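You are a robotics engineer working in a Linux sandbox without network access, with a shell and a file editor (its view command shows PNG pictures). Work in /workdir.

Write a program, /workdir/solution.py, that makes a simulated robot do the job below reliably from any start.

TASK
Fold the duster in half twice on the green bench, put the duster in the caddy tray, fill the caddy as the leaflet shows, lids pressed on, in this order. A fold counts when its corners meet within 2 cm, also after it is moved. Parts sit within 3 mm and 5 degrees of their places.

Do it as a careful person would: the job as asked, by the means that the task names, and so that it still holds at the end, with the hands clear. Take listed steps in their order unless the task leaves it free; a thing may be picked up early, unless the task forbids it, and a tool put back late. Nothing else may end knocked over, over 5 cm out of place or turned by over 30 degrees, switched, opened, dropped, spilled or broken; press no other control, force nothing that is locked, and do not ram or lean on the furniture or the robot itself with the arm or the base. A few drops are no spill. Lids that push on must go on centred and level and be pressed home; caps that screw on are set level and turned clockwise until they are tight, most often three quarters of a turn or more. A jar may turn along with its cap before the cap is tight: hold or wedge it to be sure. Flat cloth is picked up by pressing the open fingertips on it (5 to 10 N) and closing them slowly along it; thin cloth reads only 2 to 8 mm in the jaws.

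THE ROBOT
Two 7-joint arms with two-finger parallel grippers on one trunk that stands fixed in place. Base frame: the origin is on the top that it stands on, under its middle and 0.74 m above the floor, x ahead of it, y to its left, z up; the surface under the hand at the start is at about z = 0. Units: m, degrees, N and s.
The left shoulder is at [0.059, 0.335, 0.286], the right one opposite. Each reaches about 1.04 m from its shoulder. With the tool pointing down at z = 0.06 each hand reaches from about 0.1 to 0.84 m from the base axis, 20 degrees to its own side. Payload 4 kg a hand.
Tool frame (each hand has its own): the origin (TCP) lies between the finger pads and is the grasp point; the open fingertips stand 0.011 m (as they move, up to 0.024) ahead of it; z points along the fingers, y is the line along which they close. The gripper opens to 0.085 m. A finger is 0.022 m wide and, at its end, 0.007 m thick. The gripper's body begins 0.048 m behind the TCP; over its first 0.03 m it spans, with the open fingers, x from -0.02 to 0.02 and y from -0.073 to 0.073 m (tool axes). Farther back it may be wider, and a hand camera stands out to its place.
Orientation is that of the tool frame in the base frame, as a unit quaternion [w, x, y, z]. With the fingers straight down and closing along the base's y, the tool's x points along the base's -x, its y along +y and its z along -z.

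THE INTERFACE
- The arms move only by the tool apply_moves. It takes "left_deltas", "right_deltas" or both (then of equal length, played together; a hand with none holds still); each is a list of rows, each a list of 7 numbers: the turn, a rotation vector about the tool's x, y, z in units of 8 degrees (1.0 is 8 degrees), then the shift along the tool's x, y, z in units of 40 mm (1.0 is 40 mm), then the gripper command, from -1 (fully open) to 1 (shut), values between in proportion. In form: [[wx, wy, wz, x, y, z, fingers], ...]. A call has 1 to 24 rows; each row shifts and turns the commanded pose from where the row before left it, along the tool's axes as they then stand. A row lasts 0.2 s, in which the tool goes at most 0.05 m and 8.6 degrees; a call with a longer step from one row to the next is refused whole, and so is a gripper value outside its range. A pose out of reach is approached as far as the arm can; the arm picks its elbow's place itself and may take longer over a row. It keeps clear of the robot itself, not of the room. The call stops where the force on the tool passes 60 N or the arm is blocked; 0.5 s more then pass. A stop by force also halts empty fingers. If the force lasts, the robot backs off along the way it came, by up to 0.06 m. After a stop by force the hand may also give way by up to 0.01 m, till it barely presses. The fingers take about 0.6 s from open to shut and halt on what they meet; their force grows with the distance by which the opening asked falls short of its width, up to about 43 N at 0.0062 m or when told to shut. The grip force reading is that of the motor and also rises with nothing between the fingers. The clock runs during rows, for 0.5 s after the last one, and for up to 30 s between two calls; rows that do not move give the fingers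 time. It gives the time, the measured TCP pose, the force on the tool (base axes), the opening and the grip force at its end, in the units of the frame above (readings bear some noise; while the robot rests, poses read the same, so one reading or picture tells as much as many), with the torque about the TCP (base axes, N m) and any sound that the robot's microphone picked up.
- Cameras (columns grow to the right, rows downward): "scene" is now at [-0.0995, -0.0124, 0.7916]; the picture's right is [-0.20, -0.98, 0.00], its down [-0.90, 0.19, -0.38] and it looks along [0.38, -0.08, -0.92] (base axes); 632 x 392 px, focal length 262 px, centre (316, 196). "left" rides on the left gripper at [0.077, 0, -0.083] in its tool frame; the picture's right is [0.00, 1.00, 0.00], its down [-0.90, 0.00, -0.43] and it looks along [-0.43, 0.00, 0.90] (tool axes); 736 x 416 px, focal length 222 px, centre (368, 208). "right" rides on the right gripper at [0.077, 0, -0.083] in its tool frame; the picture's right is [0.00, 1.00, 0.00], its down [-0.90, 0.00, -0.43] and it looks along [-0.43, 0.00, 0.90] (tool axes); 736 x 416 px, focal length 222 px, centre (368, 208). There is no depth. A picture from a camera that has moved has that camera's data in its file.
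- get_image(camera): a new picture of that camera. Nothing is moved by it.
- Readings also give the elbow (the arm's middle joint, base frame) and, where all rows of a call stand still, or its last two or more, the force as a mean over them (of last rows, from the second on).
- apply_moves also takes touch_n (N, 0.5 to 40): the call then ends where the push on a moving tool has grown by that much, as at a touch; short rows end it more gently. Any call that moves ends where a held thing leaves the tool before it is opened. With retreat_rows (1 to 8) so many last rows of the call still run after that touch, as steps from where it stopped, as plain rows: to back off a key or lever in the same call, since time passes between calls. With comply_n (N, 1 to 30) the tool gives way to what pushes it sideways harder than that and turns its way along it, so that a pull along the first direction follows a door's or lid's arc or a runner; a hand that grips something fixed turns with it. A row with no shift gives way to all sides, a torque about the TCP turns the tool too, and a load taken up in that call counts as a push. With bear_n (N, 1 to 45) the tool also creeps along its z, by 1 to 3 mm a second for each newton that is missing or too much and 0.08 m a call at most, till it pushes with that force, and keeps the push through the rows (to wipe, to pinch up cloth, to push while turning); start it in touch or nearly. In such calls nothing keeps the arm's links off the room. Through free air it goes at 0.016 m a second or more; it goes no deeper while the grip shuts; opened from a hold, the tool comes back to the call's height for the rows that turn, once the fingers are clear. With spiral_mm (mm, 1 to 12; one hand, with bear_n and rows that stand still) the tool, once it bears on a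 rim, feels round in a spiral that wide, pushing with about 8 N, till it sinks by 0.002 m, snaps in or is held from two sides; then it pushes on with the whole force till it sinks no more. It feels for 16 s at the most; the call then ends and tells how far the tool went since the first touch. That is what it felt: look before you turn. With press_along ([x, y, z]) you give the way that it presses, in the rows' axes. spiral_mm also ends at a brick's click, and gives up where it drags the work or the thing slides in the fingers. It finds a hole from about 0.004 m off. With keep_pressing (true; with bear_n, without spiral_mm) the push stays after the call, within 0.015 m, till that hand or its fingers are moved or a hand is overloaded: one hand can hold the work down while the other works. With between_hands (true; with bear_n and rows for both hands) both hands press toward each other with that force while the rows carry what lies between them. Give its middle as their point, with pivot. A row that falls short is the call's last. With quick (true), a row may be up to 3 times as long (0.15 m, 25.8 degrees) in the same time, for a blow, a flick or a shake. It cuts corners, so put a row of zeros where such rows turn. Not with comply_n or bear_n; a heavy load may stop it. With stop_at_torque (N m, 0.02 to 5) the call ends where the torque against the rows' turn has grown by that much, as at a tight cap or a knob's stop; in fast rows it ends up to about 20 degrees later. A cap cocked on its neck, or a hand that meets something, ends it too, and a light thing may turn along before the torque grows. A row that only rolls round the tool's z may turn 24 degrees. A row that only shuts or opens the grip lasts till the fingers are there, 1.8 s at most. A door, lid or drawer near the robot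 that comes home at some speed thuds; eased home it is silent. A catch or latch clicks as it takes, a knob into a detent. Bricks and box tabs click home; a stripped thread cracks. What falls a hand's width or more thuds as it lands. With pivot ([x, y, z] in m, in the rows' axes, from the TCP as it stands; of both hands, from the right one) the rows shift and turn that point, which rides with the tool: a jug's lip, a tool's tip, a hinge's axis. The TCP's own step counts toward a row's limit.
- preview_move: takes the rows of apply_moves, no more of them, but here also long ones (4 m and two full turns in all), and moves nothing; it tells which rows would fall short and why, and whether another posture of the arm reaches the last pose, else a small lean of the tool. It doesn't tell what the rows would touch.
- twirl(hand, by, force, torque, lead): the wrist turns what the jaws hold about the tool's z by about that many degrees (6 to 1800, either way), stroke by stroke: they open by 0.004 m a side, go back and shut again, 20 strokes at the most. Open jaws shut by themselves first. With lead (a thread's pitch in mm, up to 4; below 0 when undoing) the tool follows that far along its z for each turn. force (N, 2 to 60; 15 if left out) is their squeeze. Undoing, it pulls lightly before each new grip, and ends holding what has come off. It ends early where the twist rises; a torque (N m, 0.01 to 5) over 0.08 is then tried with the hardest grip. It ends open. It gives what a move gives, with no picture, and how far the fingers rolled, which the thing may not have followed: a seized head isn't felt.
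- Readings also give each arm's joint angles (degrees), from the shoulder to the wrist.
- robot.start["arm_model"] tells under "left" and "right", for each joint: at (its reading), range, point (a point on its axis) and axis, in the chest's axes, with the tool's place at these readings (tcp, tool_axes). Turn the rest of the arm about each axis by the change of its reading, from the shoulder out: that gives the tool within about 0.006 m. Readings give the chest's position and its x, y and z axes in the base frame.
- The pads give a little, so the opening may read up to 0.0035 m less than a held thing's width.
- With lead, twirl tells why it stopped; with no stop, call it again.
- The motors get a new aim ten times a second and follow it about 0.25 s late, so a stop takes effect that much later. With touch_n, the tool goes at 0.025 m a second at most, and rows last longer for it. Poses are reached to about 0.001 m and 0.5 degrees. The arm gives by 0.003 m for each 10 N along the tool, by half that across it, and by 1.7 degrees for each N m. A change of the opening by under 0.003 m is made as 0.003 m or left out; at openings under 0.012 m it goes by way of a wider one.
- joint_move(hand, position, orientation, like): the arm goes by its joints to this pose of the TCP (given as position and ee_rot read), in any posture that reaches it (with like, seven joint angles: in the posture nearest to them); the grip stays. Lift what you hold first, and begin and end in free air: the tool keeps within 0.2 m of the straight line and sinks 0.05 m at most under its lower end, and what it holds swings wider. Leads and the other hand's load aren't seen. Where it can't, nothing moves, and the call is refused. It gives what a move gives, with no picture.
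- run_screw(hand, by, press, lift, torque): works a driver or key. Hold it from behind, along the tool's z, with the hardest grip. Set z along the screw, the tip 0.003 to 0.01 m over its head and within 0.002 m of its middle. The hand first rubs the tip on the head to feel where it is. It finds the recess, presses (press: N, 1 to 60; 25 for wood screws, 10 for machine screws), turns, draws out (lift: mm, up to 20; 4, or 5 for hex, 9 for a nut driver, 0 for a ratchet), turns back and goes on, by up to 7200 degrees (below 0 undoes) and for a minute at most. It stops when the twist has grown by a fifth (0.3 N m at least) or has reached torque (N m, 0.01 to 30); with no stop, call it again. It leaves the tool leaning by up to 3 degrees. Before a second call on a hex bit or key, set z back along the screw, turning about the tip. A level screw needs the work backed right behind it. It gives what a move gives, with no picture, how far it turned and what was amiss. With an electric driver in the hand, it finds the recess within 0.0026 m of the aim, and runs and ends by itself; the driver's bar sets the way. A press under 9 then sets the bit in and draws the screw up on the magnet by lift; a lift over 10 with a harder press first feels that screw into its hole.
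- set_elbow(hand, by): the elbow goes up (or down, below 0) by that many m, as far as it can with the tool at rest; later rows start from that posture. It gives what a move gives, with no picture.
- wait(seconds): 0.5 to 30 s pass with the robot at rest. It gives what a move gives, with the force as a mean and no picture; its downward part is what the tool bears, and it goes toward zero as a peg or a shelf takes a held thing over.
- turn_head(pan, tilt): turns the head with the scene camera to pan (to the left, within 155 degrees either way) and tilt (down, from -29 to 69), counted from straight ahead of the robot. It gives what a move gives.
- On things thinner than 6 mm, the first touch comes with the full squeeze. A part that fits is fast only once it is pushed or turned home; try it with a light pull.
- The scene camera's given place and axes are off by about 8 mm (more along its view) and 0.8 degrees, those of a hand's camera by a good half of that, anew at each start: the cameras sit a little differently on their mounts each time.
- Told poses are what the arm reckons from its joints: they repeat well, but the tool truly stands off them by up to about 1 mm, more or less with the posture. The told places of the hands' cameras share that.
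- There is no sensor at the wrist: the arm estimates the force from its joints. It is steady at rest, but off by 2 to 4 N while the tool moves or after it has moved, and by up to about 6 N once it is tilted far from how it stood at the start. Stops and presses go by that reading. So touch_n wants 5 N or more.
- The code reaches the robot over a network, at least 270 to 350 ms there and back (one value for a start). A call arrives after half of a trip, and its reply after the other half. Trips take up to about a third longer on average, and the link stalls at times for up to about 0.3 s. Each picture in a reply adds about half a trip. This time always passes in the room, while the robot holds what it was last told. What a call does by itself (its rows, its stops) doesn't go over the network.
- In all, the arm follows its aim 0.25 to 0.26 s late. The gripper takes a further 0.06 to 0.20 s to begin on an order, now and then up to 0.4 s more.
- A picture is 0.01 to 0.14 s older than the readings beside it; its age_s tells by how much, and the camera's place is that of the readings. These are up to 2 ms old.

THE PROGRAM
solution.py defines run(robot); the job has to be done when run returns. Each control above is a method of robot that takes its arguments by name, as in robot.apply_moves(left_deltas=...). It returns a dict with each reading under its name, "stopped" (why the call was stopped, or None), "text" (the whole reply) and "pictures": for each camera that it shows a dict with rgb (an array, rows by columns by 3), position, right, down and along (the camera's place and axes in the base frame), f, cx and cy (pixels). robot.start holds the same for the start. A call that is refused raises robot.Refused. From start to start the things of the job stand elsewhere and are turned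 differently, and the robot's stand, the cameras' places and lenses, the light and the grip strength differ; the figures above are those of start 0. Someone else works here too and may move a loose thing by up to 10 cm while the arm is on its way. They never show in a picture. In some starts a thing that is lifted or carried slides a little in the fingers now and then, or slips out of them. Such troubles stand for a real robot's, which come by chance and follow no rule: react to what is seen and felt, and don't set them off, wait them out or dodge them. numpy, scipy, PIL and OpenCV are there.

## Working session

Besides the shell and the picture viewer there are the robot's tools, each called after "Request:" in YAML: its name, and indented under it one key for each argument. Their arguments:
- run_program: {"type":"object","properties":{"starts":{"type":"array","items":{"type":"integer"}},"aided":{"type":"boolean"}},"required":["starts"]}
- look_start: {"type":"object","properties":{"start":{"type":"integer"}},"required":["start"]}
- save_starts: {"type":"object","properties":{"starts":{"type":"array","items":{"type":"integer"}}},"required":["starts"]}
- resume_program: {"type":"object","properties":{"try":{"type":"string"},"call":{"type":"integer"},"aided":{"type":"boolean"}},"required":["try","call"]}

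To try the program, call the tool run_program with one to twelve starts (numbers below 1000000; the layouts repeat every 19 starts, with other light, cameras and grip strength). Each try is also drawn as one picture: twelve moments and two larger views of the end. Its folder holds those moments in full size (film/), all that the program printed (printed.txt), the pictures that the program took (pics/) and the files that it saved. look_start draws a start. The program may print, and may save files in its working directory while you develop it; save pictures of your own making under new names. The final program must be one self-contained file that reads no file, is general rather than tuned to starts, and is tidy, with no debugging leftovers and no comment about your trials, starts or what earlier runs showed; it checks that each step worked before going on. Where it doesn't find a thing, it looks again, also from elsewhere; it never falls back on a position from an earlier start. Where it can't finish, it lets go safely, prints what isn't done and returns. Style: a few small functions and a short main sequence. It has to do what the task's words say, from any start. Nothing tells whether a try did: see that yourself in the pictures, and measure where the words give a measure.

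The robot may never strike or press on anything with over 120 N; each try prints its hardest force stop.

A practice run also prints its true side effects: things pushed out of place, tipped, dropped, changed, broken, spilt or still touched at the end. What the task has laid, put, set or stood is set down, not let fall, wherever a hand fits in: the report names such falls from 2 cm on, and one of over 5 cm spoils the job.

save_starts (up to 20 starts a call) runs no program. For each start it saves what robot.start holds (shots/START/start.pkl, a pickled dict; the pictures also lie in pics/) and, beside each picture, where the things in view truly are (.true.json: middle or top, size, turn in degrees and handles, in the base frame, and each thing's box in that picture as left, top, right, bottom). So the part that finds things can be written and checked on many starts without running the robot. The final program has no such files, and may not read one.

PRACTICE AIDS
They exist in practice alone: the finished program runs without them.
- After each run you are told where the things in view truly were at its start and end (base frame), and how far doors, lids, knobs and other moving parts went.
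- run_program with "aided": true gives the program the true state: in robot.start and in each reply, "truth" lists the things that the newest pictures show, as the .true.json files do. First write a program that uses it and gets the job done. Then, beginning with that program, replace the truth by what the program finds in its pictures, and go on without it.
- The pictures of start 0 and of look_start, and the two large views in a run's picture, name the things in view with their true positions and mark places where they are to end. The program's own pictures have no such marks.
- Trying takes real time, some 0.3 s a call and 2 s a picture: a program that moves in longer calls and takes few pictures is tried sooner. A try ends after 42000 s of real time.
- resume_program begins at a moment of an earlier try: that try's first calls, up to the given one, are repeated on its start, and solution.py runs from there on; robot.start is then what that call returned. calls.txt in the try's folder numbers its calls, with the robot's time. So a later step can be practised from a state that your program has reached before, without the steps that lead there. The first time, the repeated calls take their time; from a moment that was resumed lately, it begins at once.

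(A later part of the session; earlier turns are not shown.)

```bash
cd /workdir; python3 dev/ears.py 6 106_501:366,380,401,431,451,480,500,529,558 106_512:294,314,346,366,394,414,428,517,535; grep -h VIEW runs/106_start501/log.txt runs/106_start512/log.txt | grep -E "VIEW (366|380|431|480|529|294|346|394|428|535) " | sed 's/.*open//' | cut -c1-90
```

```text
 0.97 D415/369 q15 a0.973 off [0,32,10,4] z[2,2,1,15] hhh
 0.98 D419/377 q10 a0.993 off [1,30,5,2] z[2,2,1,15] hhh
 0.99 D419/379 q12 a0.996 off [1,28,3,2] z[3,2,1,22] hhh
 0.99 D420/384 q13 a0.993 off [1,22,4,2] z[2,2,1,23] hhh
 0.99 D419/384 q10 a0.992 off [2,23,4,2] z[2,2,1,23] hhh
 0.98 D419/368 q16 a0.986 off [4,36,1,2] z[1,1,6,1] hhh
 0.96 D419/354 q23 a0.968 off [3,40,3,6] z[1,5,6,1] hhh
 0.89 D417/306 q86 a0.899 off [13,49,21,1] z[1,9,6,1] hhh
 0.96 D418/351 q26 a0.974 off [5,46,5,2] z[1,6,6,1] hhh
 0.99 D419/379 q2 a1.002 off [3,33,2,3] z[1,1,6,1] hhh
 0.98 D419/389 q10 a0.984 off [3,17,1,3] z[1,1,6,1] hhh
 0.96 D419/377 q23 a0.969 off [5,19,5,7] z[1,1,5,2] hhh
```

View /workdir/v/a.png

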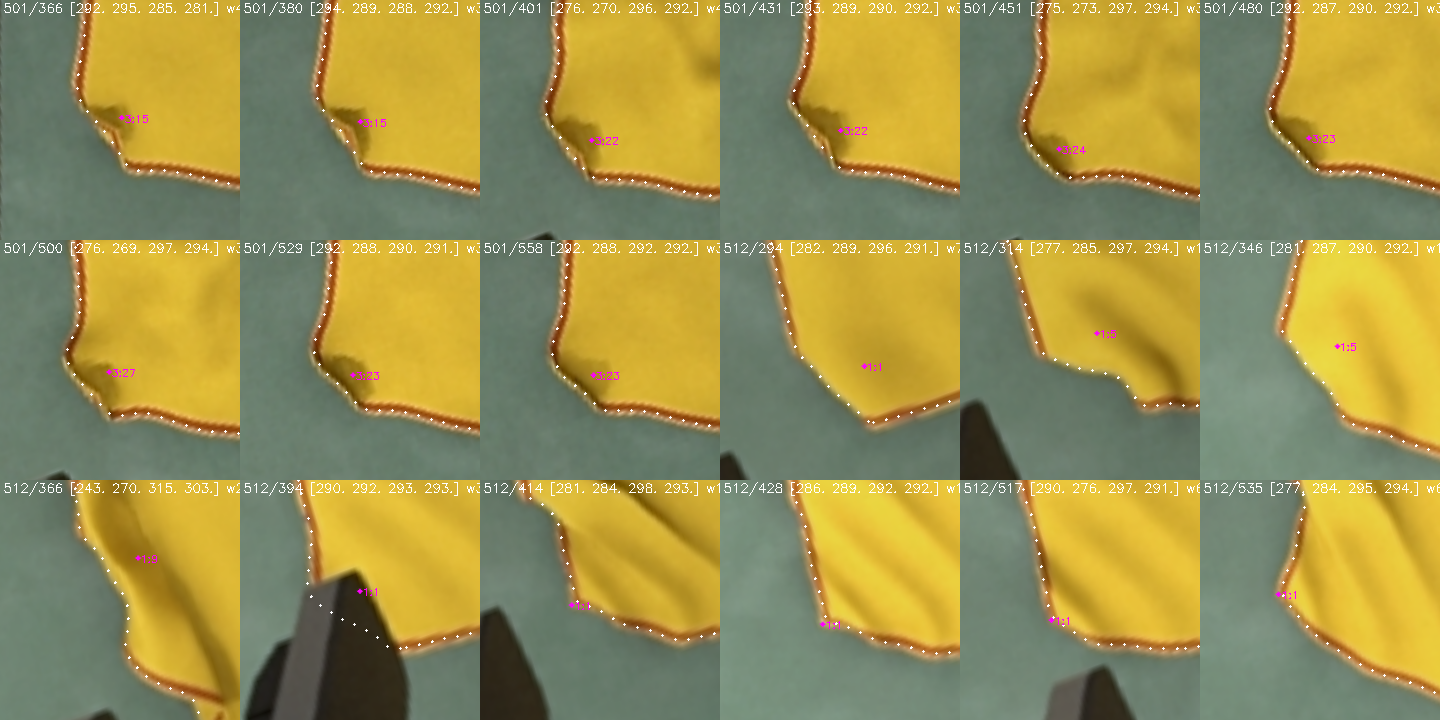

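```bash
cd /workdir; for r in 087 088 089 090 091 092 093 094 095 096 097 101 102 105 106 107 108; do python3 dev/seq.py $r 2>/dev/null | grep -E "L[24]g\S* (d|s[0-9]|S|H)" | sed "s/^/$r /" | grep -oE "^[0-9]+ [0-9]+|\S+ \S+ [0-9]+:L[24]g\S* (d|s[0-9]|S|H)\S*" | tr '\n' ' '; done; echo; sed -n '/ACT sk/,$p' runs/108_start241/log.txt | cut -c1-160 | head -20
python3 - <<'E'
V=['lo=60,zz=10','lo=60,zz=11.5','lo=34,zz=9','lo=60,zz=13']
L=[]
for i in range(12):
    o=[V[(i+k)%3] for k in range(3)]+[V[3]]
    L.append(' '.join(o))
open('/workdir/dev/queue.txt','w').write('\n'.join(L)+'\n')
E
sed -i 's/view.hem_depth>.013 or np.sort(view.size)\[2\]<.289/np.sort(view.size)[2]<.285/' dev/exp38.py; bash dev/build.sh dev/notes.py dev/exp16.py dev/exp38.py
```

```text
101 259 202:g19 d 222:L4g14 s10-[47,55] 
[  356] ACT sk soft A F G H K Af As S B C D A E
[  356]   leans [3, 12]
[  367]   agree 0.98
[  415]   shut 121 [(0.0048, 12)]
[  621]   call 128 stopped in row 2 (left hand): the held thing left the tool; the commanded pose is now the measured one
[  621] TROUBLE stopped in row 2 (left hand): the held thing left the tool; the commanded pose is now the measured one
[  656] VIEW 140 t 330 L None [386,394] [147,243,149,256] w 5 hem 16 open 0.44 3-146 2-135 0h2
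[  656]   drag [521,437] [650,560]
[  661]   agree 0.97
[  713] VIEW 154 t 356 L 2 [523,489] [295,149,292,144] w 3 hem 16 open 0.52 GAP [18,4] z[3,2,3,1]
[  717] VIEW 159 t 361 L 2 [523,489] [295,149,292,144] w 3 hem 16 open 0.52 GAP [18,4] z[3,2,3,1]
[  717] ACT sk
[  717]   drag [373,425] [260,350]
[  722]   agree 0.99
[  751] VIEW 172 t 387 L 2 [400,413] [296,149,293,144] w 3 hem 16 open 0.52 GAP [17,5] z[3,2,2,1]
[  756] VIEW 177 t 392 L 2 [400,413] [295,149,293,144] w 3 hem 16 open 0.52 GAP [17,5] z[3,2,2,1]
[  756] ACT sk
[  756]   drag [359,255] [280,230]
[  761]   agree 0.98
[  779] RSS 369
DUPLICATES ['overview', 'take_both_layers', 'fold_again', 'flatten_and_fold', 'advance', 'fill_caddy', 'run', 'EX']
```

Request:
run_program:
  starts: [234,236,242,253,255,261,272,274,280,238,257,247]
  aided: true

```text
start 234: the program ran to its end; ended at 657 s after 262 calls; force stops 0; side effects: none; picture: runs/109_start234/film.png
truly, at the start (base frame, m): duster middle [0.351, 0.312, 0.018], its own corners [[0.27, 0.253, 0.003], [0.262, 0.338, 0.017], [0.457, 0.339, 0.001], [0.426, 0.237, 0.001]], 25% lying open; green bench top [0.375, -0.185, 0.0], turned 90.0 degrees; caddy tray top [0.415, -0.128, 0.018], turned 90.0 degrees; small oil bottle middle [0.218, -0.531, 0.015], turned 0.0 degrees; small cleaner bottle middle [0.213, -0.439, 0.053], turned -131.0 degrees; small cream bottle middle [0.378, -0.417, 0.053], turned -77.0 degrees; polish tin middle [0.216, -0.031, 0.026], turned -171.0 degrees; polish tin middle [0.275, -0.105, 0.026], turned -167.0 degrees; shine brush middle [0.443, -0.52, 0.014], turned 6.0 degrees; polish knob middle [0.312, -0.48, 0.035], turned 154.0 degrees; polish lid middle [0.24, -0.338, 0.017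], turned 67.0 degrees; polish lid middle [0.2, -0.24, 0.015], turned 103.0 degrees; care caddy middle [0.415, -0.207, 0.026], turned -90.0 degrees; caddy board middle [0.365, -0.255, 0.006], turned -90.0 degrees; caddy leaflet middle [0.652, -0.183, 0.133], turned -89.0 degrees
truly, at the end (base frame, m): duster middle [0.342, 0.112, 0.004], its own corners [[0.272, 0.185, 0.006], [0.283, 0.182, 0.001], [0.269, 0.182, 0.001], [0.268, 0.182, 0.003]], 26% lying open; green bench top [0.375, -0.185, 0.0], turned 90.0 degrees; caddy tray top [0.415, -0.128, 0.018], turned 90.0 degrees; small oil bottle middle [0.218, -0.531, 0.015], turned 0.0 degrees; small cleaner bottle middle [0.213, -0.439, 0.053], turned -131.0 degrees; small cream bottle middle [0.378, -0.417, 0.053], turned -77.0 degrees; polish tin middle [0.216, -0.031, 0.026], turned -171.0 degrees; polish tin middle [0.275, -0.105, 0.026], turned -167.0 degrees; shine brush middle [0.443, -0.52, 0.014], turned 6.0 degrees; polish knob middle [0.312, -0.48, 0.035], turned 154.0 degrees; polish lid middle [0.24, -0.338, 0.017], turned 67.0 degrees; polish lid middle [0.2, -0.24, 0.015], turned 103.0 degrees; care caddy middle [0.415, -0.207, 0.026], turned -90.0 degrees; caddy board middle [0.365, -0.255, 0.006], turned -90.0 degrees; caddy leaflet middle [0.652, -0.183, 0.133], turned -89.0 degrees
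truly, parts that move: brown mailer right inner wall turns from 90 (shut) to 0 (open) degrees: 0 at the start, 0 to 0 on the way, 0 at the end; brown mailer right wall top turns from 90 (shut) to 0 (open) degrees: 0 at the start, 0 to 0 on the way, 0 at the end; brown mailer right lid wing turns from 90 (shut) to 0 (open) degrees: 0 at the start, 0 to 0 on the way, 0 at the end

start 236: the program ran to its end; ended at 674 s after 265 calls; force stops 0; side effects: none; picture: runs/109_start236/film.png
truly, at the start (base frame, m): duster middle [0.329, 0.331, 0.017], its own corners [[0.239, 0.271, 0.006], [0.24, 0.351, 0.009], [0.41, 0.35, 0.001], [0.349, 0.234, 0.001]], 25% lying open; green bench top [0.375, -0.185, 0.0], turned 90.0 degrees; caddy tray top [0.415, -0.128, 0.018], turned 90.0 degrees; small oil bottle middle [0.452, -0.418, 0.053], turned -179.0 degrees; small cleaner bottle middle [0.504, -0.44, 0.053], turned -78.0 degrees; small cream bottle middle [0.315, -0.532, 0.015], turned -176.0 degrees; polish tin middle [0.256, -0.041, 0.026], turned -117.0 degrees; polish tin middle [0.25, -0.145, 0.026], turned -90.0 degrees; polish knob middle [0.373, -0.43, 0.035], turned 89.0 degrees; polish lid middle [0.221, -0.317, 0.017], turned -162.0 degrees; polish lid middle [0.214, -0.237, 0.017], turned 175.0 degrees; care caddy middle [0.415, -0.207, 0.026], turned -90.0 degrees; caddy board middle [0.365, -0.255, 0.006], turned -90.0 degrees; caddy leaflet middle [0.675, -0.188, 0.133], turned -90.0 degrees
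truly, at the end (base frame, m): duster middle [0.342, 0.112, 0.004], its own corners [[0.273, 0.187, 0.006], [0.282, 0.179, 0.001], [0.269, 0.18, 0.001], [0.268, 0.181, 0.003]], 27% lying open; green bench top [0.375, -0.185, 0.0], turned 90.0 degrees; caddy tray top [0.415, -0.128, 0.018], turned 90.0 degrees; small oil bottle middle [0.452, -0.418, 0.053], turned -179.0 degrees; small cleaner bottle middle [0.504, -0.44, 0.053], turned -78.0 degrees; small cream bottle middle [0.315, -0.532, 0.015], turned -176.0 degrees; polish tin middle [0.256, -0.041, 0.026], turned -117.0 degrees; polish tin middle [0.25, -0.145, 0.026], turned -90.0 degrees; polish knob middle [0.373, -0.43, 0.035], turned 89.0 degrees; polish lid middle [0.221, -0.317, 0.017], turned -162.0 degrees; polish lid middle [0.214, -0.237, 0.017], turned 175.0 degrees; care caddy middle [0.415, -0.207, 0.026], turned -90.0 degrees; caddy board middle [0.365, -0.255, 0.006], turned -90.0 degrees; caddy leaflet middle [0.675, -0.188, 0.133], turned -90.0 degrees
truly, parts that move: brown mailer right inner wall turns from 90 (shut) to 0 (open) degrees: 0 at the start, 0 to 0 on the way, 0 at the end; brown mailer right outer wall turns from 90 (shut) to 0 (open) degrees: -0 at the start, -0 to -0 on the way, -0 at the end; brown mailer right wall top turns from 90 (shut) to 0 (open) degrees: 0 at the start, 0 to 0 on the way, 0 at the end

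start 242: the program ran to its end; ended at 625 s after 248 calls; force stops 0; side effects: none; picture: runs/109_start242/film.png
truly, at the start (base frame, m): duster middle [0.422, 0.319, 0.019], its own corners [[0.34, 0.262, 0.001], [0.331, 0.354, 0.009], [0.495, 0.312, 0.001], [0.468, 0.227, 0.001]], 25% lying open; green bench top [0.375, -0.185, 0.0], turned 90.0 degrees; caddy tray top [0.415, -0.128, 0.018], turned 90.0 degrees; small oil bottle middle [0.413, -0.546, 0.015], turned 0.0 degrees; small cleaner bottle middle [0.236, -0.42, 0.053], turned -17.0 degrees; small cream bottle middle [0.351, -0.425, 0.053], turned -45.0 degrees; polish tin middle [0.24, -0.041, 0.026], turned 76.0 degrees; polish tin middle [0.248, -0.127, 0.026], turned 31.0 degrees; shine brush middle [0.191, -0.473, 0.024], turned -3.0 degrees; polish knob middle [0.283, -0.546, 0.014], turned 8.0 degrees; polish lid middle [0.217, -0.323, 0.017], turned 165.0 degrees; polish lid middle [0.261, -0.221, 0.017], turned 140.0 degrees; caddy leaflet middle [0.671, -0.16, 0.133], turned -92.0 degrees; care caddy middle [0.415, -0.207, 0.026], turned -90.0 degrees; caddy board middle [0.365, -0.255, 0.006], turned -90.0 degrees
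truly, at the end (base frame, m): duster middle [0.341, 0.111, 0.004], its own corners [[0.272, 0.184, 0.004], [0.284, 0.182, 0.001], [0.268, 0.179, 0.001], [0.269, 0.181, 0.002]], 26% lying open; green bench top [0.375, -0.185, 0.0], turned 90.0 degrees; caddy tray top [0.415, -0.128, 0.018], turned 90.0 degrees; small oil bottle middle [0.413, -0.546, 0.015], turned 0.0 degrees; small cleaner bottle middle [0.236, -0.42, 0.053], turned -17.0 degrees; small cream bottle middle [0.351, -0.425, 0.053], turned -45.0 degrees; polish tin middle [0.24, -0.041, 0.026], turned 76.0 degrees; polish tin middle [0.248, -0.127, 0.026], turned 31.0 degrees; shine brush middle [0.191, -0.473, 0.024], turned -3.0 degrees; polish knob middle [0.283, -0.546, 0.014], turned 8.0 degrees; polish lid middle [0.217, -0.323, 0.017], turned 165.0 degrees; polish lid middle [0.261, -0.221, 0.017], turned 140.0 degrees; care caddy middle [0.415, -0.207, 0.026], turned -90.0 degrees; caddy board middle [0.365, -0.255, 0.006], turned -90.0 degrees; caddy leaflet middle [0.671, -0.16, 0.133], turned -92.0 degrees
truly, parts that move: brown mailer right inner wall turns from 90 (shut) to 0 (open) degrees: 0 at the start, 0 to 0 on the way, 0 at the end; brown mailer right outer wall turns from 90 (shut) to 0 (open) degrees: -0 at the start, -0 to -0 on the way, -0 at the end; brown mailer right wall top turns from 90 (shut) to 0 (open) degrees: 0 at the start, 0 to 0 on the way, 0 at the end; brown mailer right lid wing turns from 90 (shut) to 0 (open) degrees: 0 at the start, 0 to 0 on the way, 0 at the end

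start 253: the program ran to its end; ended at 668 s after 263 calls; force stops 0; side effects: none; picture: runs/109_start253/film.png
truly, at the start (base frame, m): duster middle [0.351, 0.312, 0.018], its own corners [[0.27, 0.253, 0.003], [0.262, 0.338, 0.017], [0.457, 0.339, 0.001], [0.426, 0.236, 0.001]], 25% lying open; green bench top [0.375, -0.185, 0.0], turned 90.0 degrees; caddy tray top [0.415, -0.128, 0.018], turned 90.0 degrees; small oil bottle middle [0.218, -0.531, 0.015], turned 0.0 degrees; small cleaner bottle middle [0.213, -0.439, 0.053], turned -131.0 degrees; small cream bottle middle [0.378, -0.417, 0.053], turned -77.0 degrees; polish tin middle [0.216, -0.031, 0.026], turned -172.0 degrees; polish tin middle [0.275, -0.105, 0.026], turned -167.0 degrees; shine brush middle [0.443, -0.52, 0.014], turned 6.0 degrees; polish knob middle [0.312, -0.48, 0.035], turned 154.0 degrees; polish lid middle [0.24, -0.338, 0.017], turned 67.0 degrees; polish lid middle [0.2, -0.24, 0.015], turned 103.0 degrees; care caddy middle [0.415, -0.207, 0.026], turned -90.0 degrees; caddy board middle [0.365, -0.255, 0.006], turned -90.0 degrees; caddy leaflet middle [0.652, -0.183, 0.133], turned -89.0 degrees
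truly, at the end (base frame, m): duster middle [0.328, 0.097, 0.006], its own corners [[0.268, 0.185, 0.002], [0.271, 0.176, 0.002], [0.29, 0.111, 0.001], [0.226, 0.101, 0.001]], 31% lying open; green bench top [0.375, -0.185, 0.0], turned 90.0 degrees; caddy tray top [0.415, -0.128, 0.018], turned 90.0 degrees; small oil bottle middle [0.218, -0.531, 0.015], turned 0.0 degrees; small cleaner bottle middle [0.213, -0.439, 0.053], turned -131.0 degrees; small cream bottle middle [0.378, -0.417, 0.053], turned -77.0 degrees; polish tin middle [0.216, -0.031, 0.026], turned -172.0 degrees; polish tin middle [0.275, -0.105, 0.026], turned -167.0 degrees; shine brush middle [0.443, -0.52, 0.014], turned 6.0 degrees; polish knob middle [0.312, -0.48, 0.035], turned 154.0 degrees; polish lid middle [0.24, -0.338, 0.017], turned 67.0 degrees; polish lid middle [0.2, -0.24, 0.015], turned 103.0 degrees; care caddy middle [0.415, -0.207, 0.026], turned -90.0 degrees; caddy board middle [0.365, -0.255, 0.006], turned -90.0 degrees; caddy leaflet middle [0.652, -0.183, 0.133], turned -89.0 degrees
truly, parts that move: brown mailer right inner wall turns from 90 (shut) to 0 (open) degrees: 0 at the start, 0 to 0 on the way, 0 at the end; brown mailer right wall top turns from 90 (shut) to 0 (open) degrees: 0 at the start, 0 to 0 on the way, 0 at the end; brown mailer right lid wing turns from 90 (shut) to 0 (open) degrees: 0 at the start, 0 to 0 on the way, 0 at the end

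start 255: the program ran to its end; ended at 679 s after 283 calls; force stops 0; side effects: none; picture: runs/109_start255/film.png
truly, at the start (base frame, m): duster middle [0.329, 0.331, 0.017], its own corners [[0.239, 0.271, 0.006], [0.24, 0.351, 0.009], [0.41, 0.35, 0.001], [0.349, 0.234, 0.001]], 25% lying open; green bench top [0.375, -0.185, 0.0], turned 90.0 degrees; caddy tray top [0.415, -0.128, 0.018], turned 90.0 degrees; small oil bottle middle [0.452, -0.418, 0.053], turned -179.0 degrees; small cleaner bottle middle [0.504, -0.44, 0.053], turned -78.0 degrees; small cream bottle middle [0.315, -0.532, 0.015], turned -176.0 degrees; polish tin middle [0.256, -0.041, 0.026], turned -117.0 degrees; polish tin middle [0.25, -0.145, 0.026], turned -90.0 degrees; shine brush middle [0.165, -0.433, 0.014], turned 77.0 degrees; polish knob middle [0.373, -0.43, 0.035], turned 89.0 degrees; polish lid middle [0.221, -0.317, 0.017], turned -162.0 degrees; polish lid middle [0.214, -0.237, 0.017], turned 175.0 degrees; care caddy middle [0.415, -0.207, 0.026], turned -90.0 degrees
truly, at the end (base frame, m): duster middle [0.342, 0.112, 0.004], its own corners [[0.271, 0.185, 0.005], [0.286, 0.18, 0.001], [0.27, 0.183, 0.001], [0.269, 0.182, 0.003]], 27% lying open; green bench top [0.375, -0.185, 0.0], turned 90.0 degrees; caddy tray top [0.415, -0.128, 0.018], turned 90.0 degrees; small oil bottle middle [0.452, -0.418, 0.053], turned -179.0 degrees; small cleaner bottle middle [0.504, -0.44, 0.053], turned -78.0 degrees; small cream bottle middle [0.315, -0.532, 0.015], turned -176.0 degrees; polish tin middle [0.256, -0.041, 0.026], turned -117.0 degrees; polish tin middle [0.25, -0.145, 0.026], turned -90.0 degrees; polish knob middle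 [0.373, -0.43, 0.035], turned 89.0 degrees; polish lid middle [0.221, -0.317, 0.017], turned -162.0 degrees; polish lid middle [0.214, -0.237, 0.017], turned 175.0 degrees; care caddy middle [0.415, -0.207, 0.026], turned -90.0 degrees; caddy board middle [0.365, -0.255, 0.006], turned -90.0 degrees; caddy leaflet middle [0.675, -0.188, 0.133], turned -90.0 degrees
truly, parts that move: brown mailer right inner wall turns from 90 (shut) to 0 (open) degrees: 0 at the start, 0 to 0 on the way, 0 at the end; brown mailer right wall top turns from 90 (shut) to 0 (open) degrees: 0 at the start, 0 to 0 on the way, 0 at the end; brown mailer right lid wing turns from 90 (shut) to 0 (open) degrees: 0 at the start, 0 to 0 on the way, 0 at the end

start 261: the program ran to its end; ended at 587 s after 230 calls; force stops 0; side effects: none; picture: runs/109_start261/film.png
truly, at the start (base frame, m): duster middle [0.422, 0.318, 0.019], its own corners [[0.34, 0.262, 0.001], [0.331, 0.354, 0.009], [0.495, 0.312, 0.001], [0.468, 0.226, 0.001]], 25% lying open; green bench top [0.375, -0.185, 0.0], turned 90.0 degrees; caddy tray top [0.415, -0.128, 0.018], turned 90.0 degrees; small oil bottle middle [0.413, -0.547, 0.015], turned 0.0 degrees; small cleaner bottle middle [0.236, -0.42, 0.053], turned -17.0 degrees; small cream bottle middle [0.351, -0.425, 0.053], turned -45.0 degrees; polish tin middle [0.24, -0.041, 0.026], turned 76.0 degrees; polish tin middle [0.248, -0.127, 0.026], turned 31.0 degrees; shine brush middle [0.19, -0.473, 0.024], turned -4.0 degrees; polish knob middle [0.282, -0.546, 0.014], turned 8.0 degrees; polish lid middle [0.217, -0.323, 0.017], turned 165.0 degrees; polish lid middle [0.261, -0.221, 0.017], turned 140.0 degrees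; care caddy middle [0.415, -0.207, 0.026], turned -90.0 degrees; caddy board middle [0.365, -0.255, 0.006], turned -90.0 degrees; caddy leaflet middle [0.671, -0.161, 0.133], turned -92.0 degrees
truly, at the end (base frame, m): duster middle [0.341, 0.114, 0.004], its own corners [[0.271, 0.185, 0.005], [0.284, 0.183, 0.001], [0.264, 0.18, 0.001], [0.264, 0.178, 0.003]], 27% lying open; green bench top [0.375, -0.185, 0.0], turned 90.0 degrees; caddy tray top [0.415, -0.128, 0.018], turned 90.0 degrees; small oil bottle middle [0.413, -0.547, 0.015], turned 0.0 degrees; small cleaner bottle middle [0.236, -0.42, 0.053], turned -17.0 degrees; small cream bottle middle [0.351, -0.425, 0.053], turned -45.0 degrees; polish tin middle [0.24, -0.041, 0.026], turned 76.0 degrees; polish tin middle [0.248, -0.127, 0.026], turned 31.0 degrees; shine brush middle [0.19, -0.473, 0.024], turned -4.0 degrees; polish knob middle [0.282, -0.546, 0.014], turned 8.0 degrees; polish lid middle [0.217, -0.323, 0.017], turned 165.0 degrees; polish lid middle [0.261, -0.221, 0.017], turned 140.0 degrees; care caddy middle [0.415, -0.207, 0.026], turned -90.0 degrees; caddy board middle [0.365, -0.255, 0.006], turned -90.0 degrees; caddy leaflet middle [0.671, -0.161, 0.133], turned -92.0 degrees
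truly, parts that move: brown mailer right inner wall turns from 90 (shut) to 0 (open) degrees: 0 at the start, 0 to 0 on the way, 0 at the end; brown mailer right wall top turns from 90 (shut) to 0 (open) degrees: 0 at the start, 0 to 0 on the way, 0 at the end; brown mailer right outer wall turns from 90 (shut) to 0 (open) degrees: -0 at the start, -0 to -0 on the way, -0 at the end

start 272: the program ran to its end; ended at 623 s after 245 calls; force stops 0; side effects: none; picture: runs/109_start272/film.png
truly, at the start (base frame, m): duster middle [0.351, 0.312, 0.018], its own corners [[0.27, 0.253, 0.003], [0.262, 0.338, 0.017], [0.457, 0.339, 0.001], [0.426, 0.237, 0.001]], 25% lying open; green bench top [0.375, -0.185, 0.0], turned 90.0 degrees; caddy tray top [0.415, -0.128, 0.018], turned 90.0 degrees; small oil bottle middle [0.218, -0.531, 0.015], turned 0.0 degrees; small cleaner bottle middle [0.213, -0.439, 0.053], turned -131.0 degrees; small cream bottle middle [0.378, -0.417, 0.053], turned -77.0 degrees; polish tin middle [0.216, -0.031, 0.026], turned -171.0 degrees; polish tin middle [0.275, -0.105, 0.026], turned -167.0 degrees; shine brush middle [0.443, -0.52, 0.014], turned 6.0 degrees; polish knob middle [0.312, -0.48, 0.035], turned 154.0 degrees; polish lid middle [0.24, -0.338, 0.017], turned 67.0 degrees; polish lid middle [0.2, -0.24, 0.015], turned 103.0 degrees; caddy leaflet middle [0.652, -0.183, 0.133], turned -89.0 degrees; care caddy middle [0.415, -0.207, 0.026], turned -90.0 degrees; caddy board middle [0.365, -0.255, 0.006], turned -90.0 degrees
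truly, at the end (base frame, m): duster middle [0.341, 0.11, 0.004], its own corners [[0.271, 0.183, 0.005], [0.283, 0.181, 0.001], [0.267, 0.18, 0.001], [0.267, 0.179, 0.003]], 26% lying open; green bench top [0.375, -0.185, 0.0], turned 90.0 degrees; caddy tray top [0.415, -0.128, 0.018], turned 90.0 degrees; small oil bottle middle [0.218, -0.531, 0.015], turned 0.0 degrees; small cleaner bottle middle [0.213, -0.439, 0.053], turned -131.0 degrees; small cream bottle middle [0.378, -0.417, 0.053], turned -77.0 degrees; polish tin middle [0.216, -0.031, 0.026], turned -171.0 degrees; polish tin middle [0.275, -0.105, 0.026], turned -167.0 degrees; shine brush middle [0.443, -0.52, 0.014], turned 6.0 degrees; polish knob middle [0.312, -0.48, 0.035], turned 154.0 degrees; polish lid middle [0.24, -0.338, 0.017], turned 67.0 degrees; polish lid middle [0.2, -0.24, 0.015], turned 103.0 degrees; care caddy middle [0.415, -0.207, 0.026], turned -90.0 degrees; caddy board middle [0.365, -0.255, 0.006], turned -90.0 degrees; caddy leaflet middle [0.652, -0.183, 0.133], turned -89.0 degrees
truly, parts that move: brown mailer right inner wall turns from 90 (shut) to 0 (open) degrees: 0 at the start, 0 to 0 on the way, 0 at the end; brown mailer right wall top turns from 90 (shut) to 0 (open) degrees: 0 at the start, 0 to 0 on the way, 0 at the end; brown mailer right outer wall turns from 90 (shut) to 0 (open) degrees: -0 at the start, -0 to -0 on the way, -0 at the end

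start 274: the program ran to its end; ended at 628 s after 246 calls; force stops 0; side effects: none; picture: runs/109_start274/film.png
truly, at the start (base frame, m): duster middle [0.329, 0.331, 0.017], its own corners [[0.239, 0.271, 0.006], [0.24, 0.351, 0.009], [0.41, 0.35, 0.001], [0.349, 0.234, 0.001]], 25% lying open; green bench top [0.375, -0.185, 0.0], turned 90.0 degrees; caddy tray top [0.415, -0.128, 0.018], turned 90.0 degrees; small oil bottle middle [0.452, -0.418, 0.053], turned -179.0 degrees; small cleaner bottle middle [0.504, -0.44, 0.053], turned -78.0 degrees; small cream bottle middle [0.315, -0.532, 0.015], turned -176.0 degrees; polish tin middle [0.256, -0.041, 0.026], turned -117.0 degrees; polish tin middle [0.25, -0.145, 0.026], turned -90.0 degrees; shine brush middle [0.165, -0.433, 0.014], turned 77.0 degrees; polish knob middle [0.373, -0.43, 0.035], turned 89.0 degrees; polish lid middle [0.221, -0.317, 0.017], turned -162.0 degrees; polish lid middle [0.214, -0.237, 0.017], turned 175.0 degrees; care caddy middle [0.415, -0.207, 0.026], turned -90.0 degrees; caddy board middle [0.365, -0.255, 0.006], turned -90.0 degrees; caddy leaflet middle [0.675, -0.188, 0.133], turned -90.0 degrees
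truly, at the end (base frame, m): duster middle [0.34, 0.113, 0.004], its own corners [[0.271, 0.186, 0.006], [0.281, 0.18, 0.001], [0.267, 0.182, 0.001], [0.268, 0.185, 0.003]], 27% lying open; green bench top [0.375, -0.185, 0.0], turned 90.0 degrees; caddy tray top [0.415, -0.128, 0.018], turned 90.0 degrees; small oil bottle middle [0.452, -0.418, 0.053], turned -179.0 degrees; small cleaner bottle middle [0.504, -0.44, 0.053], turned -78.0 degrees; small cream bottle middle [0.315, -0.532, 0.015], turned -176.0 degrees; polish tin middle [0.261, -0.084, 0.026], turned -118.0 degrees; polish tin middle [0.25, -0.145, 0.026], turned -90.0 degrees; polish knob middle [0.373, -0.43, 0.035], turned 89.0 degrees; polish lid middle [0.221, -0.317, 0.017], turned -162.0 degrees; polish lid middle [0.214, -0.237, 0.017], turned 175.0 degrees; care caddy middle [0.415, -0.207, 0.026], turned -90.0 degrees; caddy board middle [0.365, -0.255, 0.006], turned -90.0 degrees; caddy leaflet middle [0.675, -0.188, 0.133], turned -90.0 degrees
truly, parts that move: brown mailer right inner wall turns from 90 (shut) to 0 (open) degrees: 0 at the start, 0 to 0 on the way, 0 at the end; brown mailer right outer wall turns from 90 (shut) to 0 (open) degrees: -0 at the start, -0 to -0 on the way, -0 at the end; brown mailer right wall top turns from 90 (shut) to 0 (open) degrees: 0 at the start, 0 to 0 on the way, 0 at the end

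start 280: the program ran to its end; ended at 632 s after 232 calls; force stops 0; side effects: none; picture: runs/109_start280/film.png
truly, at the start (base frame, m): duster middle [0.422, 0.318, 0.019], its own corners [[0.34, 0.262, 0.001], [0.331, 0.354, 0.009], [0.495, 0.312, 0.001], [0.468, 0.226, 0.001]], 25% lying open; green bench top [0.375, -0.185, 0.0], turned 90.0 degrees; caddy tray top [0.415, -0.128, 0.018], turned 90.0 degrees; small oil bottle middle [0.413, -0.547, 0.015], turned 0.0 degrees; small cleaner bottle middle [0.236, -0.42, 0.053], turned -17.0 degrees; small cream bottle middle [0.351, -0.425, 0.053], turned -45.0 degrees; polish tin middle [0.24, -0.041, 0.026], turned 76.0 degrees; polish tin middle [0.248, -0.127, 0.026], turned 31.0 degrees; shine brush middle [0.19, -0.473, 0.024], turned -4.0 degrees; polish knob middle [0.282, -0.546, 0.014], turned 8.0 degrees; polish lid middle [0.217, -0.323, 0.017], turned 165.0 degrees; polish lid middle [0.261, -0.221, 0.017], turned 140.0 degrees; care caddy middle [0.415, -0.207, 0.026], turned -90.0 degrees; caddy board middle [0.365, -0.255, 0.006], turned -90.0 degrees; caddy leaflet middle [0.671, -0.161, 0.133], turned -92.0 degrees
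truly, at the end (base frame, m): duster middle [0.341, 0.112, 0.004], its own corners [[0.271, 0.186, 0.004], [0.285, 0.182, 0.001], [0.269, 0.182, 0.001], [0.267, 0.181, 0.003]], 27% lying open; green bench top [0.375, -0.185, 0.0], turned 90.0 degrees; caddy tray top [0.415, -0.128, 0.018], turned 90.0 degrees; small oil bottle middle [0.413, -0.547, 0.015], turned 0.0 degrees; small cleaner bottle middle [0.236, -0.42, 0.053], turned -17.0 degrees; small cream bottle middle [0.351, -0.425, 0.053], turned -45.0 degrees; polish tin middle [0.24, -0.041, 0.026], turned 76.0 degrees; polish tin middle [0.248, -0.127, 0.026], turned 31.0 degrees; shine brush middle [0.19, -0.473, 0.024], turned -4.0 degrees; polish knob middle [0.282, -0.546, 0.014], turned 8.0 degrees; polish lid middle [0.217, -0.323, 0.017], turned 165.0 degrees; polish lid middle [0.261, -0.221, 0.017], turned 140.0 degrees; care caddy middle [0.415, -0.207, 0.026], turned -90.0 degrees; caddy board middle [0.365, -0.255, 0.006], turned -90.0 degrees; caddy leaflet middle [0.671, -0.161, 0.133], turned -92.0 degrees
truly, parts that move: brown mailer right inner wall turns from 90 (shut) to 0 (open) degrees: 0 at the start, 0 to 0 on the way, 0 at the end; brown mailer right lid wing turns from 90 (shut) to 0 (open) degrees: 0 at the start, 0 to 0 on the way, 0 at the end; brown mailer right wall top turns from 90 (shut) to 0 (open) degrees: 0 at the start, 0 to 0 on the way, 0 at the end

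start 238: the program ran to its end; ended at 616 s after 239 calls; force stops 0; side effects: none; picture: runs/109_start238/film.png
truly, at the start (base frame, m): duster middle [0.441, 0.405, 0.019], its own corners [[0.345, 0.358, 0.005], [0.352, 0.431, 0.021], [0.513, 0.407, 0.001], [0.47, 0.313, 0.001]], 22% lying open; green bench top [0.375, -0.085, 0.0], turned 90.0 degrees; caddy tray top [0.415, -0.028, 0.018], turned 90.0 degrees; small oil bottle middle [0.475, -0.448, 0.015], turned -1.0 degrees; small cleaner bottle middle [0.471, -0.32, 0.053], turned -169.0 degrees; small cream bottle middle [0.401, -0.351, 0.053], turned 106.0 degrees; polish tin middle [0.228, 0.046, 0.026], turned 33.0 degrees; polish tin middle [0.195, -0.053, 0.022], turned -79.0 degrees; shine brush middle [0.222, -0.296, 0.028], turned 14.0 degrees; polish knob middle [0.265, -0.365, 0.035], turned 45.0 degrees; polish lid middle [0.199, -0.215, 0.015], turned -52.0 degrees; polish lid middle [0.208, -0.129, 0.017], turned -83.0 degrees; care caddy middle [0.415, -0.107, 0.026], turned -90.0 degrees; caddy board middle [0.365, -0.155, 0.006], turned -90.0 degrees; caddy leaflet middle [0.66, -0.137, 0.133], turned -85.0 degrees
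truly, at the end (base frame, m): duster middle [0.34, 0.212, 0.004], its own corners [[0.273, 0.287, 0.004], [0.284, 0.283, 0.001], [0.267, 0.28, 0.003], [0.267, 0.282, 0.005]], 28% lying open; green bench top [0.375, -0.085, 0.0], turned 90.0 degrees; caddy tray top [0.415, -0.028, 0.018], turned 90.0 degrees; small oil bottle middle [0.475, -0.448, 0.015], turned -1.0 degrees; small cleaner bottle middle [0.471, -0.32, 0.053], turned -169.0 degrees; small cream bottle middle [0.401, -0.351, 0.053], turned 106.0 degrees; polish tin middle [0.228, 0.046, 0.026], turned 33.0 degrees; polish tin middle [0.195, -0.053, 0.022], turned -79.0 degrees; shine brush middle [0.222, -0.296, 0.028], turned 14.0 degrees; polish knob middle [0.265, -0.365, 0.035], turned 45.0 degrees; polish lid middle [0.199, -0.215, 0.015], turned -52.0 degrees; polish lid middle [0.208, -0.129, 0.017], turned -83.0 degrees; care caddy middle [0.415, -0.107, 0.026], turned -90.0 degrees; caddy board middle [0.365, -0.155, 0.006], turned -90.0 degrees; caddy leaflet middle [0.66, -0.137, 0.133], turned -85.0 degrees
truly, parts that move: brown mailer right inner wall turns from 90 (shut) to 0 (open) degrees: 0 at the start, 0 to 0 on the way, 0 at the end; brown mailer right wall top turns from 90 (shut) to 0 (open) degrees: 0 at the start, 0 to 0 on the way, 0 at the end; brown mailer right lid wing turns from 90 (shut) to 0 (open) degrees: 0 at the start, 0 to 0 on the way, 0 at the end

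start 257: the program ran to its end; ended at 395 s after 162 calls; force stops 0; side effects: none; picture: runs/109_start257/film.png
truly, at the start (base frame, m): duster middle [0.442, 0.405, 0.019], its own corners [[0.345, 0.358, 0.005], [0.353, 0.431, 0.021], [0.513, 0.407, 0.001], [0.47, 0.313, 0.001]], 22% lying open; green bench top [0.375, -0.085, 0.0], turned 90.0 degrees; caddy tray top [0.415, -0.028, 0.018], turned 90.0 degrees; small oil bottle middle [0.474, -0.448, 0.015], turned -1.0 degrees; small cleaner bottle middle [0.471, -0.32, 0.053], turned -169.0 degrees; small cream bottle middle [0.401, -0.351, 0.053], turned 106.0 degrees; polish tin middle [0.228, 0.046, 0.026], turned 33.0 degrees; polish tin middle [0.194, -0.053, 0.022], turned -79.0 degrees; shine brush middle [0.222, -0.296, 0.028], turned 14.0 degrees; polish knob middle [0.265, -0.365, 0.035], turned 45.0 degrees; polish lid middle [0.198, -0.215, 0.015], turned -52.0 degrees; polish lid middle [0.208, -0.129, 0.017], turned -84.0 degrees; care caddy middle [0.415, -0.107, 0.026], turned -90.0 degrees; caddy board middle [0.365, -0.155, 0.006], turned -90.0 degrees; caddy leaflet middle [0.66, -0.137, 0.133], turned -85.0 degrees
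truly, at the end (base frame, m): duster middle [0.381, 0.274, 0.003], its own corners [[0.235, 0.207, 0.003], [0.431, 0.421, 0.005], [0.432, 0.426, 0.001], [0.237, 0.206, 0.001]], 49% lying open; green bench top [0.375, -0.085, 0.0], turned 90.0 degrees; caddy tray top [0.415, -0.028, 0.018], turned 90.0 degrees; small oil bottle middle [0.474, -0.448, 0.015], turned -1.0 degrees; polish tin middle [0.228, 0.046, 0.026], turned 33.0 degrees; polish tin middle [0.194, -0.053, 0.022], turned -79.0 degrees; shine brush middle [0.222, -0.296, 0.028], turned 14.0 degrees; polish knob middle [0.265, -0.365, 0.035], turned 45.0 degrees; polish lid middle [0.198, -0.215, 0.015], turned -52.0 degrees; polish lid middle [0.208, -0.129, 0.017], turned -84.0 degrees; leather coin purse middle [0.405, 0.596, 0.008], turned -4.0 degrees; balm tin middle [0.275, 0.596, 0.008], turned -85.0 degrees; care caddy middle [0.415, -0.107, 0.026], turned -90.0 degrees; brown mailer right inner wall middle [0.277, 0.692, 0.002], turned to 0.0 degrees (shut 90.0, open 0.0); caddy board middle [0.365, -0.155, 0.006], turned -90.0 degrees; brown mailer right wall top middle [0.277, 0.731, 0.002], turned to 0.0 degrees (shut 90.0, open 0.0)
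truly, parts that move: brown mailer right inner wall turns from 90 (shut) to 0 (open) degrees: 0 at the start, 0 to 0 on the way, 0 at the end; brown mailer right outer wall turns from 90 (shut) to 0 (open) degrees: -0 at the start, -0 to -0 on the way, -0 at the end; brown mailer right wall top turns from 90 (shut) to 0 (open) degrees: 0 at the start, 0 to 0 on the way, 0 at the end

start 247: the program ran to its end; ended at 411 s after 157 calls; force stops 0; side effects: none; picture: runs/109_start247/film.png
truly, at the start (base frame, m): duster middle [0.365, 0.42, 0.017], its own corners [[0.29, 0.347, 0.012], [0.268, 0.432, 0.014], [0.429, 0.43, 0.001], [0.409, 0.327, 0.001]], 25% lying open; green bench top [0.375, -0.085, 0.0], turned 90.0 degrees; caddy tray top [0.415, -0.028, 0.018], turned 90.0 degrees; small oil bottle middle [0.147, -0.386, 0.015], turned -90.0 degrees; small cleaner bottle middle [0.269, -0.431, 0.015], turned 180.0 degrees; small cream bottle middle [0.278, -0.203, 0.053], turned 119.0 degrees; polish tin middle [0.195, 0.052, 0.022], turned -177.0 degrees; polish tin middle [0.272, -0.048, 0.026], turned 83.0 degrees; shine brush middle [0.187, -0.301, 0.023], turned 127.0 degrees; polish knob middle [0.357, -0.447, 0.014], turned -37.0 degrees; polish lid middle [0.466, -0.357, 0.017], turned 21.0 degrees; polish lid middle [0.201, -0.122, 0.016], turned -10.0 degrees; care caddy middle [0.415, -0.107, 0.026], turned -90.0 degrees; caddy board middle [0.365, -0.155, 0.006], turned -90.0 degrees; caddy leaflet middle [0.664, -0.065, 0.133], turned -93.0 degrees
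truly, at the end (base frame, m): duster middle [0.389, 0.282, 0.002], its own corners [[0.244, 0.211, 0.003], [0.434, 0.432, 0.003], [0.435, 0.436, 0.001], [0.245, 0.211, 0.001]], 49% lying open; green bench top [0.375, -0.085, 0.0], turned 90.0 degrees; caddy tray top [0.415, -0.028, 0.018], turned 90.0 degrees; small oil bottle middle [0.147, -0.386, 0.015], turned -90.0 degrees; small cleaner bottle middle [0.269, -0.431, 0.015], turned 180.0 degrees; small cream bottle middle [0.278, -0.203, 0.053], turned 119.0 degrees; polish tin middle [0.195, 0.052, 0.022], turned -177.0 degrees; polish tin middle [0.272, -0.048, 0.026], turned 83.0 degrees; shine brush middle [0.187, -0.301, 0.023], turned 127.0 degrees; polish lid middle [0.201, -0.122, 0.016], turned -10.0 degrees; leather coin purse middle [0.405, 0.596, 0.008], turned -4.0 degrees; balm tin middle [0.275, 0.596, 0.008], turned -85.0 degrees; care caddy middle [0.415, -0.107, 0.026], turned -90.0 degrees; brown mailer right inner wall middle [0.277, 0.692, 0.002], turned to 0.0 degrees (shut 90.0, open 0.0); caddy leaflet middle [0.664, -0.065, 0.133], turned -93.0 degrees; caddy board middle [0.365, -0.155, 0.006], turned -90.0 degrees
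truly, parts that move: brown mailer right inner wall turns from 90 (shut) to 0 (open) degrees: 0 at the start, 0 to 0 on the way, 0 at the end; brown mailer right lid wing turns from 90 (shut) to 0 (open) degrees: 0 at the start, 0 to 0 on the way, 0 at the end; brown mailer right wall top turns from 90 (shut) to 0 (open) degrees: 0 at the start, 0 to 0 on the way, 0 at the end
```

```bash
cd /workdir; python3 dev/p38.py 109
```

```text
234 
   lo=34,zz=9: up[143,138,140,142] li140[40,31][134,129,134,133] op[147,145,147,145]
   lo=60,zz=10: up[146,140,142,145] li170[37,59][133,131,134,134] op[144,149,149,144]
   lo=60,zz=11.5: up[142,141,144,144] li200[31,43][132,132,134,134] op[143,149,150,144] wi[147,149,151,146]
   lo=60,zz=13: up[144,141,142,143] li248[37,53][134,132,133,134] L4 GAP 15
236 
   lo=34,zz=9: up[144,136,141,142] li161[53,28][134,131,135,133] op[149,144,148,148]
   lo=60,zz=10: up[143,142,145,142] li191[37,28][133,131,135,133] op[146,146,150,145]
   lo=60,zz=11.5: up[144,138,142,143] li221[37,53][133,132,135,132] op[149,142,147,150]
   lo=60,zz=13: up[143,139,143,143] li251[31,40][132,130,134,133] L4 GAP 14
238 
   lo=60,zz=10: up[144,139,141,141] li117[40,50][133,132,134,131] op[141,144,144,141]
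   lo=60,zz=11.5: up[142,139,139,141] li147[36,26][131,131,133,130] op[146,148,149,145] wi[147,147,148,146]
   lo=34,zz=9: up[143,139,141,141] li195[43,40][132,133,133,131] op[145,146,147,146]
   lo=60,zz=13: up[142,140,140,142] li225[33,26][130,130,132,132] L4 GAP 17
242 
   lo=60,zz=11.5: up[145,142,144,142] li126[40,55][134,132,134,134] op[148,146,148,146]
   lo=34,zz=9: up[141,140,142,140] li156[53,35][133,132,134,132] op[148,146,147,147]
   lo=60,zz=10: up[142,143,146,142] li186[33,59][133,132,135,134] op[143,148,151,143] wi[144,151,152,143]
   lo=60,zz=13: up[142,142,143,140] li234[40,48][134,132,135,133] L4 GAP 16
247 
   lo=60,zz=10: up[144,139,140,142] li123[48,32][133,132,134,133] op[150,142,145,150]
   lo=60,zz=11.5: up[145,140,144,145] li153[28,48][131,131,134,132] TROUBLE stopped in row 4 (left hand): the held thi
253 
   lo=60,zz=10: up[145,138,143,142] li159[41,31][133,131,135,132] op[149,145,148,147]
   lo=60,zz=11.5: up[142,139,142,141] li189[44,31][128,123,129,128] op[146,147,151,146]
   lo=34,zz=9: up[143,139,143,143] li219[48,54][134,131,135,134] op[140,150,153,141]
   lo=60,zz=13: up[145,145,148,146] li249[20,44][135,134,147,144]
255 
   lo=60,zz=11.5: up[147,141,144,144] li161[47,47][133,131,135,132] op[150,142,145,149]
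   lo=34,zz=9: up[142,138,141,141] li191[40,28][133,132,134,133] op[147,147,150,146] wi[146,149,152,144]
   lo=60,zz=10: up[142,139,142,141] li239[59,56][135,133,135,133] op[159,133,135,158]
   lo=60,zz=13: up[143,138,141,141] li269[37,28][134,131,134,133] L4 GAP 17
257 
   lo=34,zz=9: up[142,139,138,141] li128[43,40][132,133,133,132] op[157,126,133,154]
   lo=60,zz=10: up[142,135,142,140] li158[32,29][131,120,131,132] TROUBLE stopped in row 5 (right hand): the held th
261 
   lo=60,zz=11.5: up[140,142,143,140] li126[35,27][116,113,125,130] op[143,144,148,149]
   lo=34,zz=9: up[140,142,146,143] li156[40,60][132,130,134,134] op[146,145,148,148]
   lo=60,zz=10: up[140,141,143,141] li186[35,47][131,131,134,134] op[144,148,150,145]
   lo=60,zz=13: up[141,142,146,143] li216[27,45][132,129,133,134] L4 GAP 21
272 
   lo=60,zz=11.5: up[144,140,142,143] li141[40,36][133,132,134,133] op[151,142,144,150]
   lo=34,zz=9: up[143,140,142,142] li171[44,32][133,133,135,133] op[147,147,150,145]
   lo=60,zz=10: up[142,138,141,142] li201[40,32][131,129,133,131] op[141,151,153,142]
   lo=60,zz=13: up[142,137,140,143] li231[36,36][131,131,135,133] L4 GAP 16
274 
   lo=34,zz=9: up[146,139,143,144] li142[41,32][133,130,135,133] op[145,146,149,143]
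   lo=60,zz=10: up[143,137,141,141] li172[43,56][133,133,135,131] op[147,146,149,146]
   lo=60,zz=11.5: up[145,138,141,144] li202[36,56][134,131,135,133] op[147,145,148,147]
   lo=60,zz=13: up[144,139,142,144] li232[36,56][134,132,134,133] L4 GAP 14
280 
   lo=60,zz=10: up[143,143,143,141] li128[48,48][134,132,133,133] op[148,145,146,147]
   lo=60,zz=11.5: up[141,139,140,140] li158[48,33][133,132,133,133] op[146,147,149,145]
   lo=34,zz=9: up[142,140,141,141] li188[40,33][133,132,134,132] op[149,144,146,148]
   lo=60,zz=13: up[143,140,141,141] li218[53,33][132,132,135,132] L4 GAP 18
```

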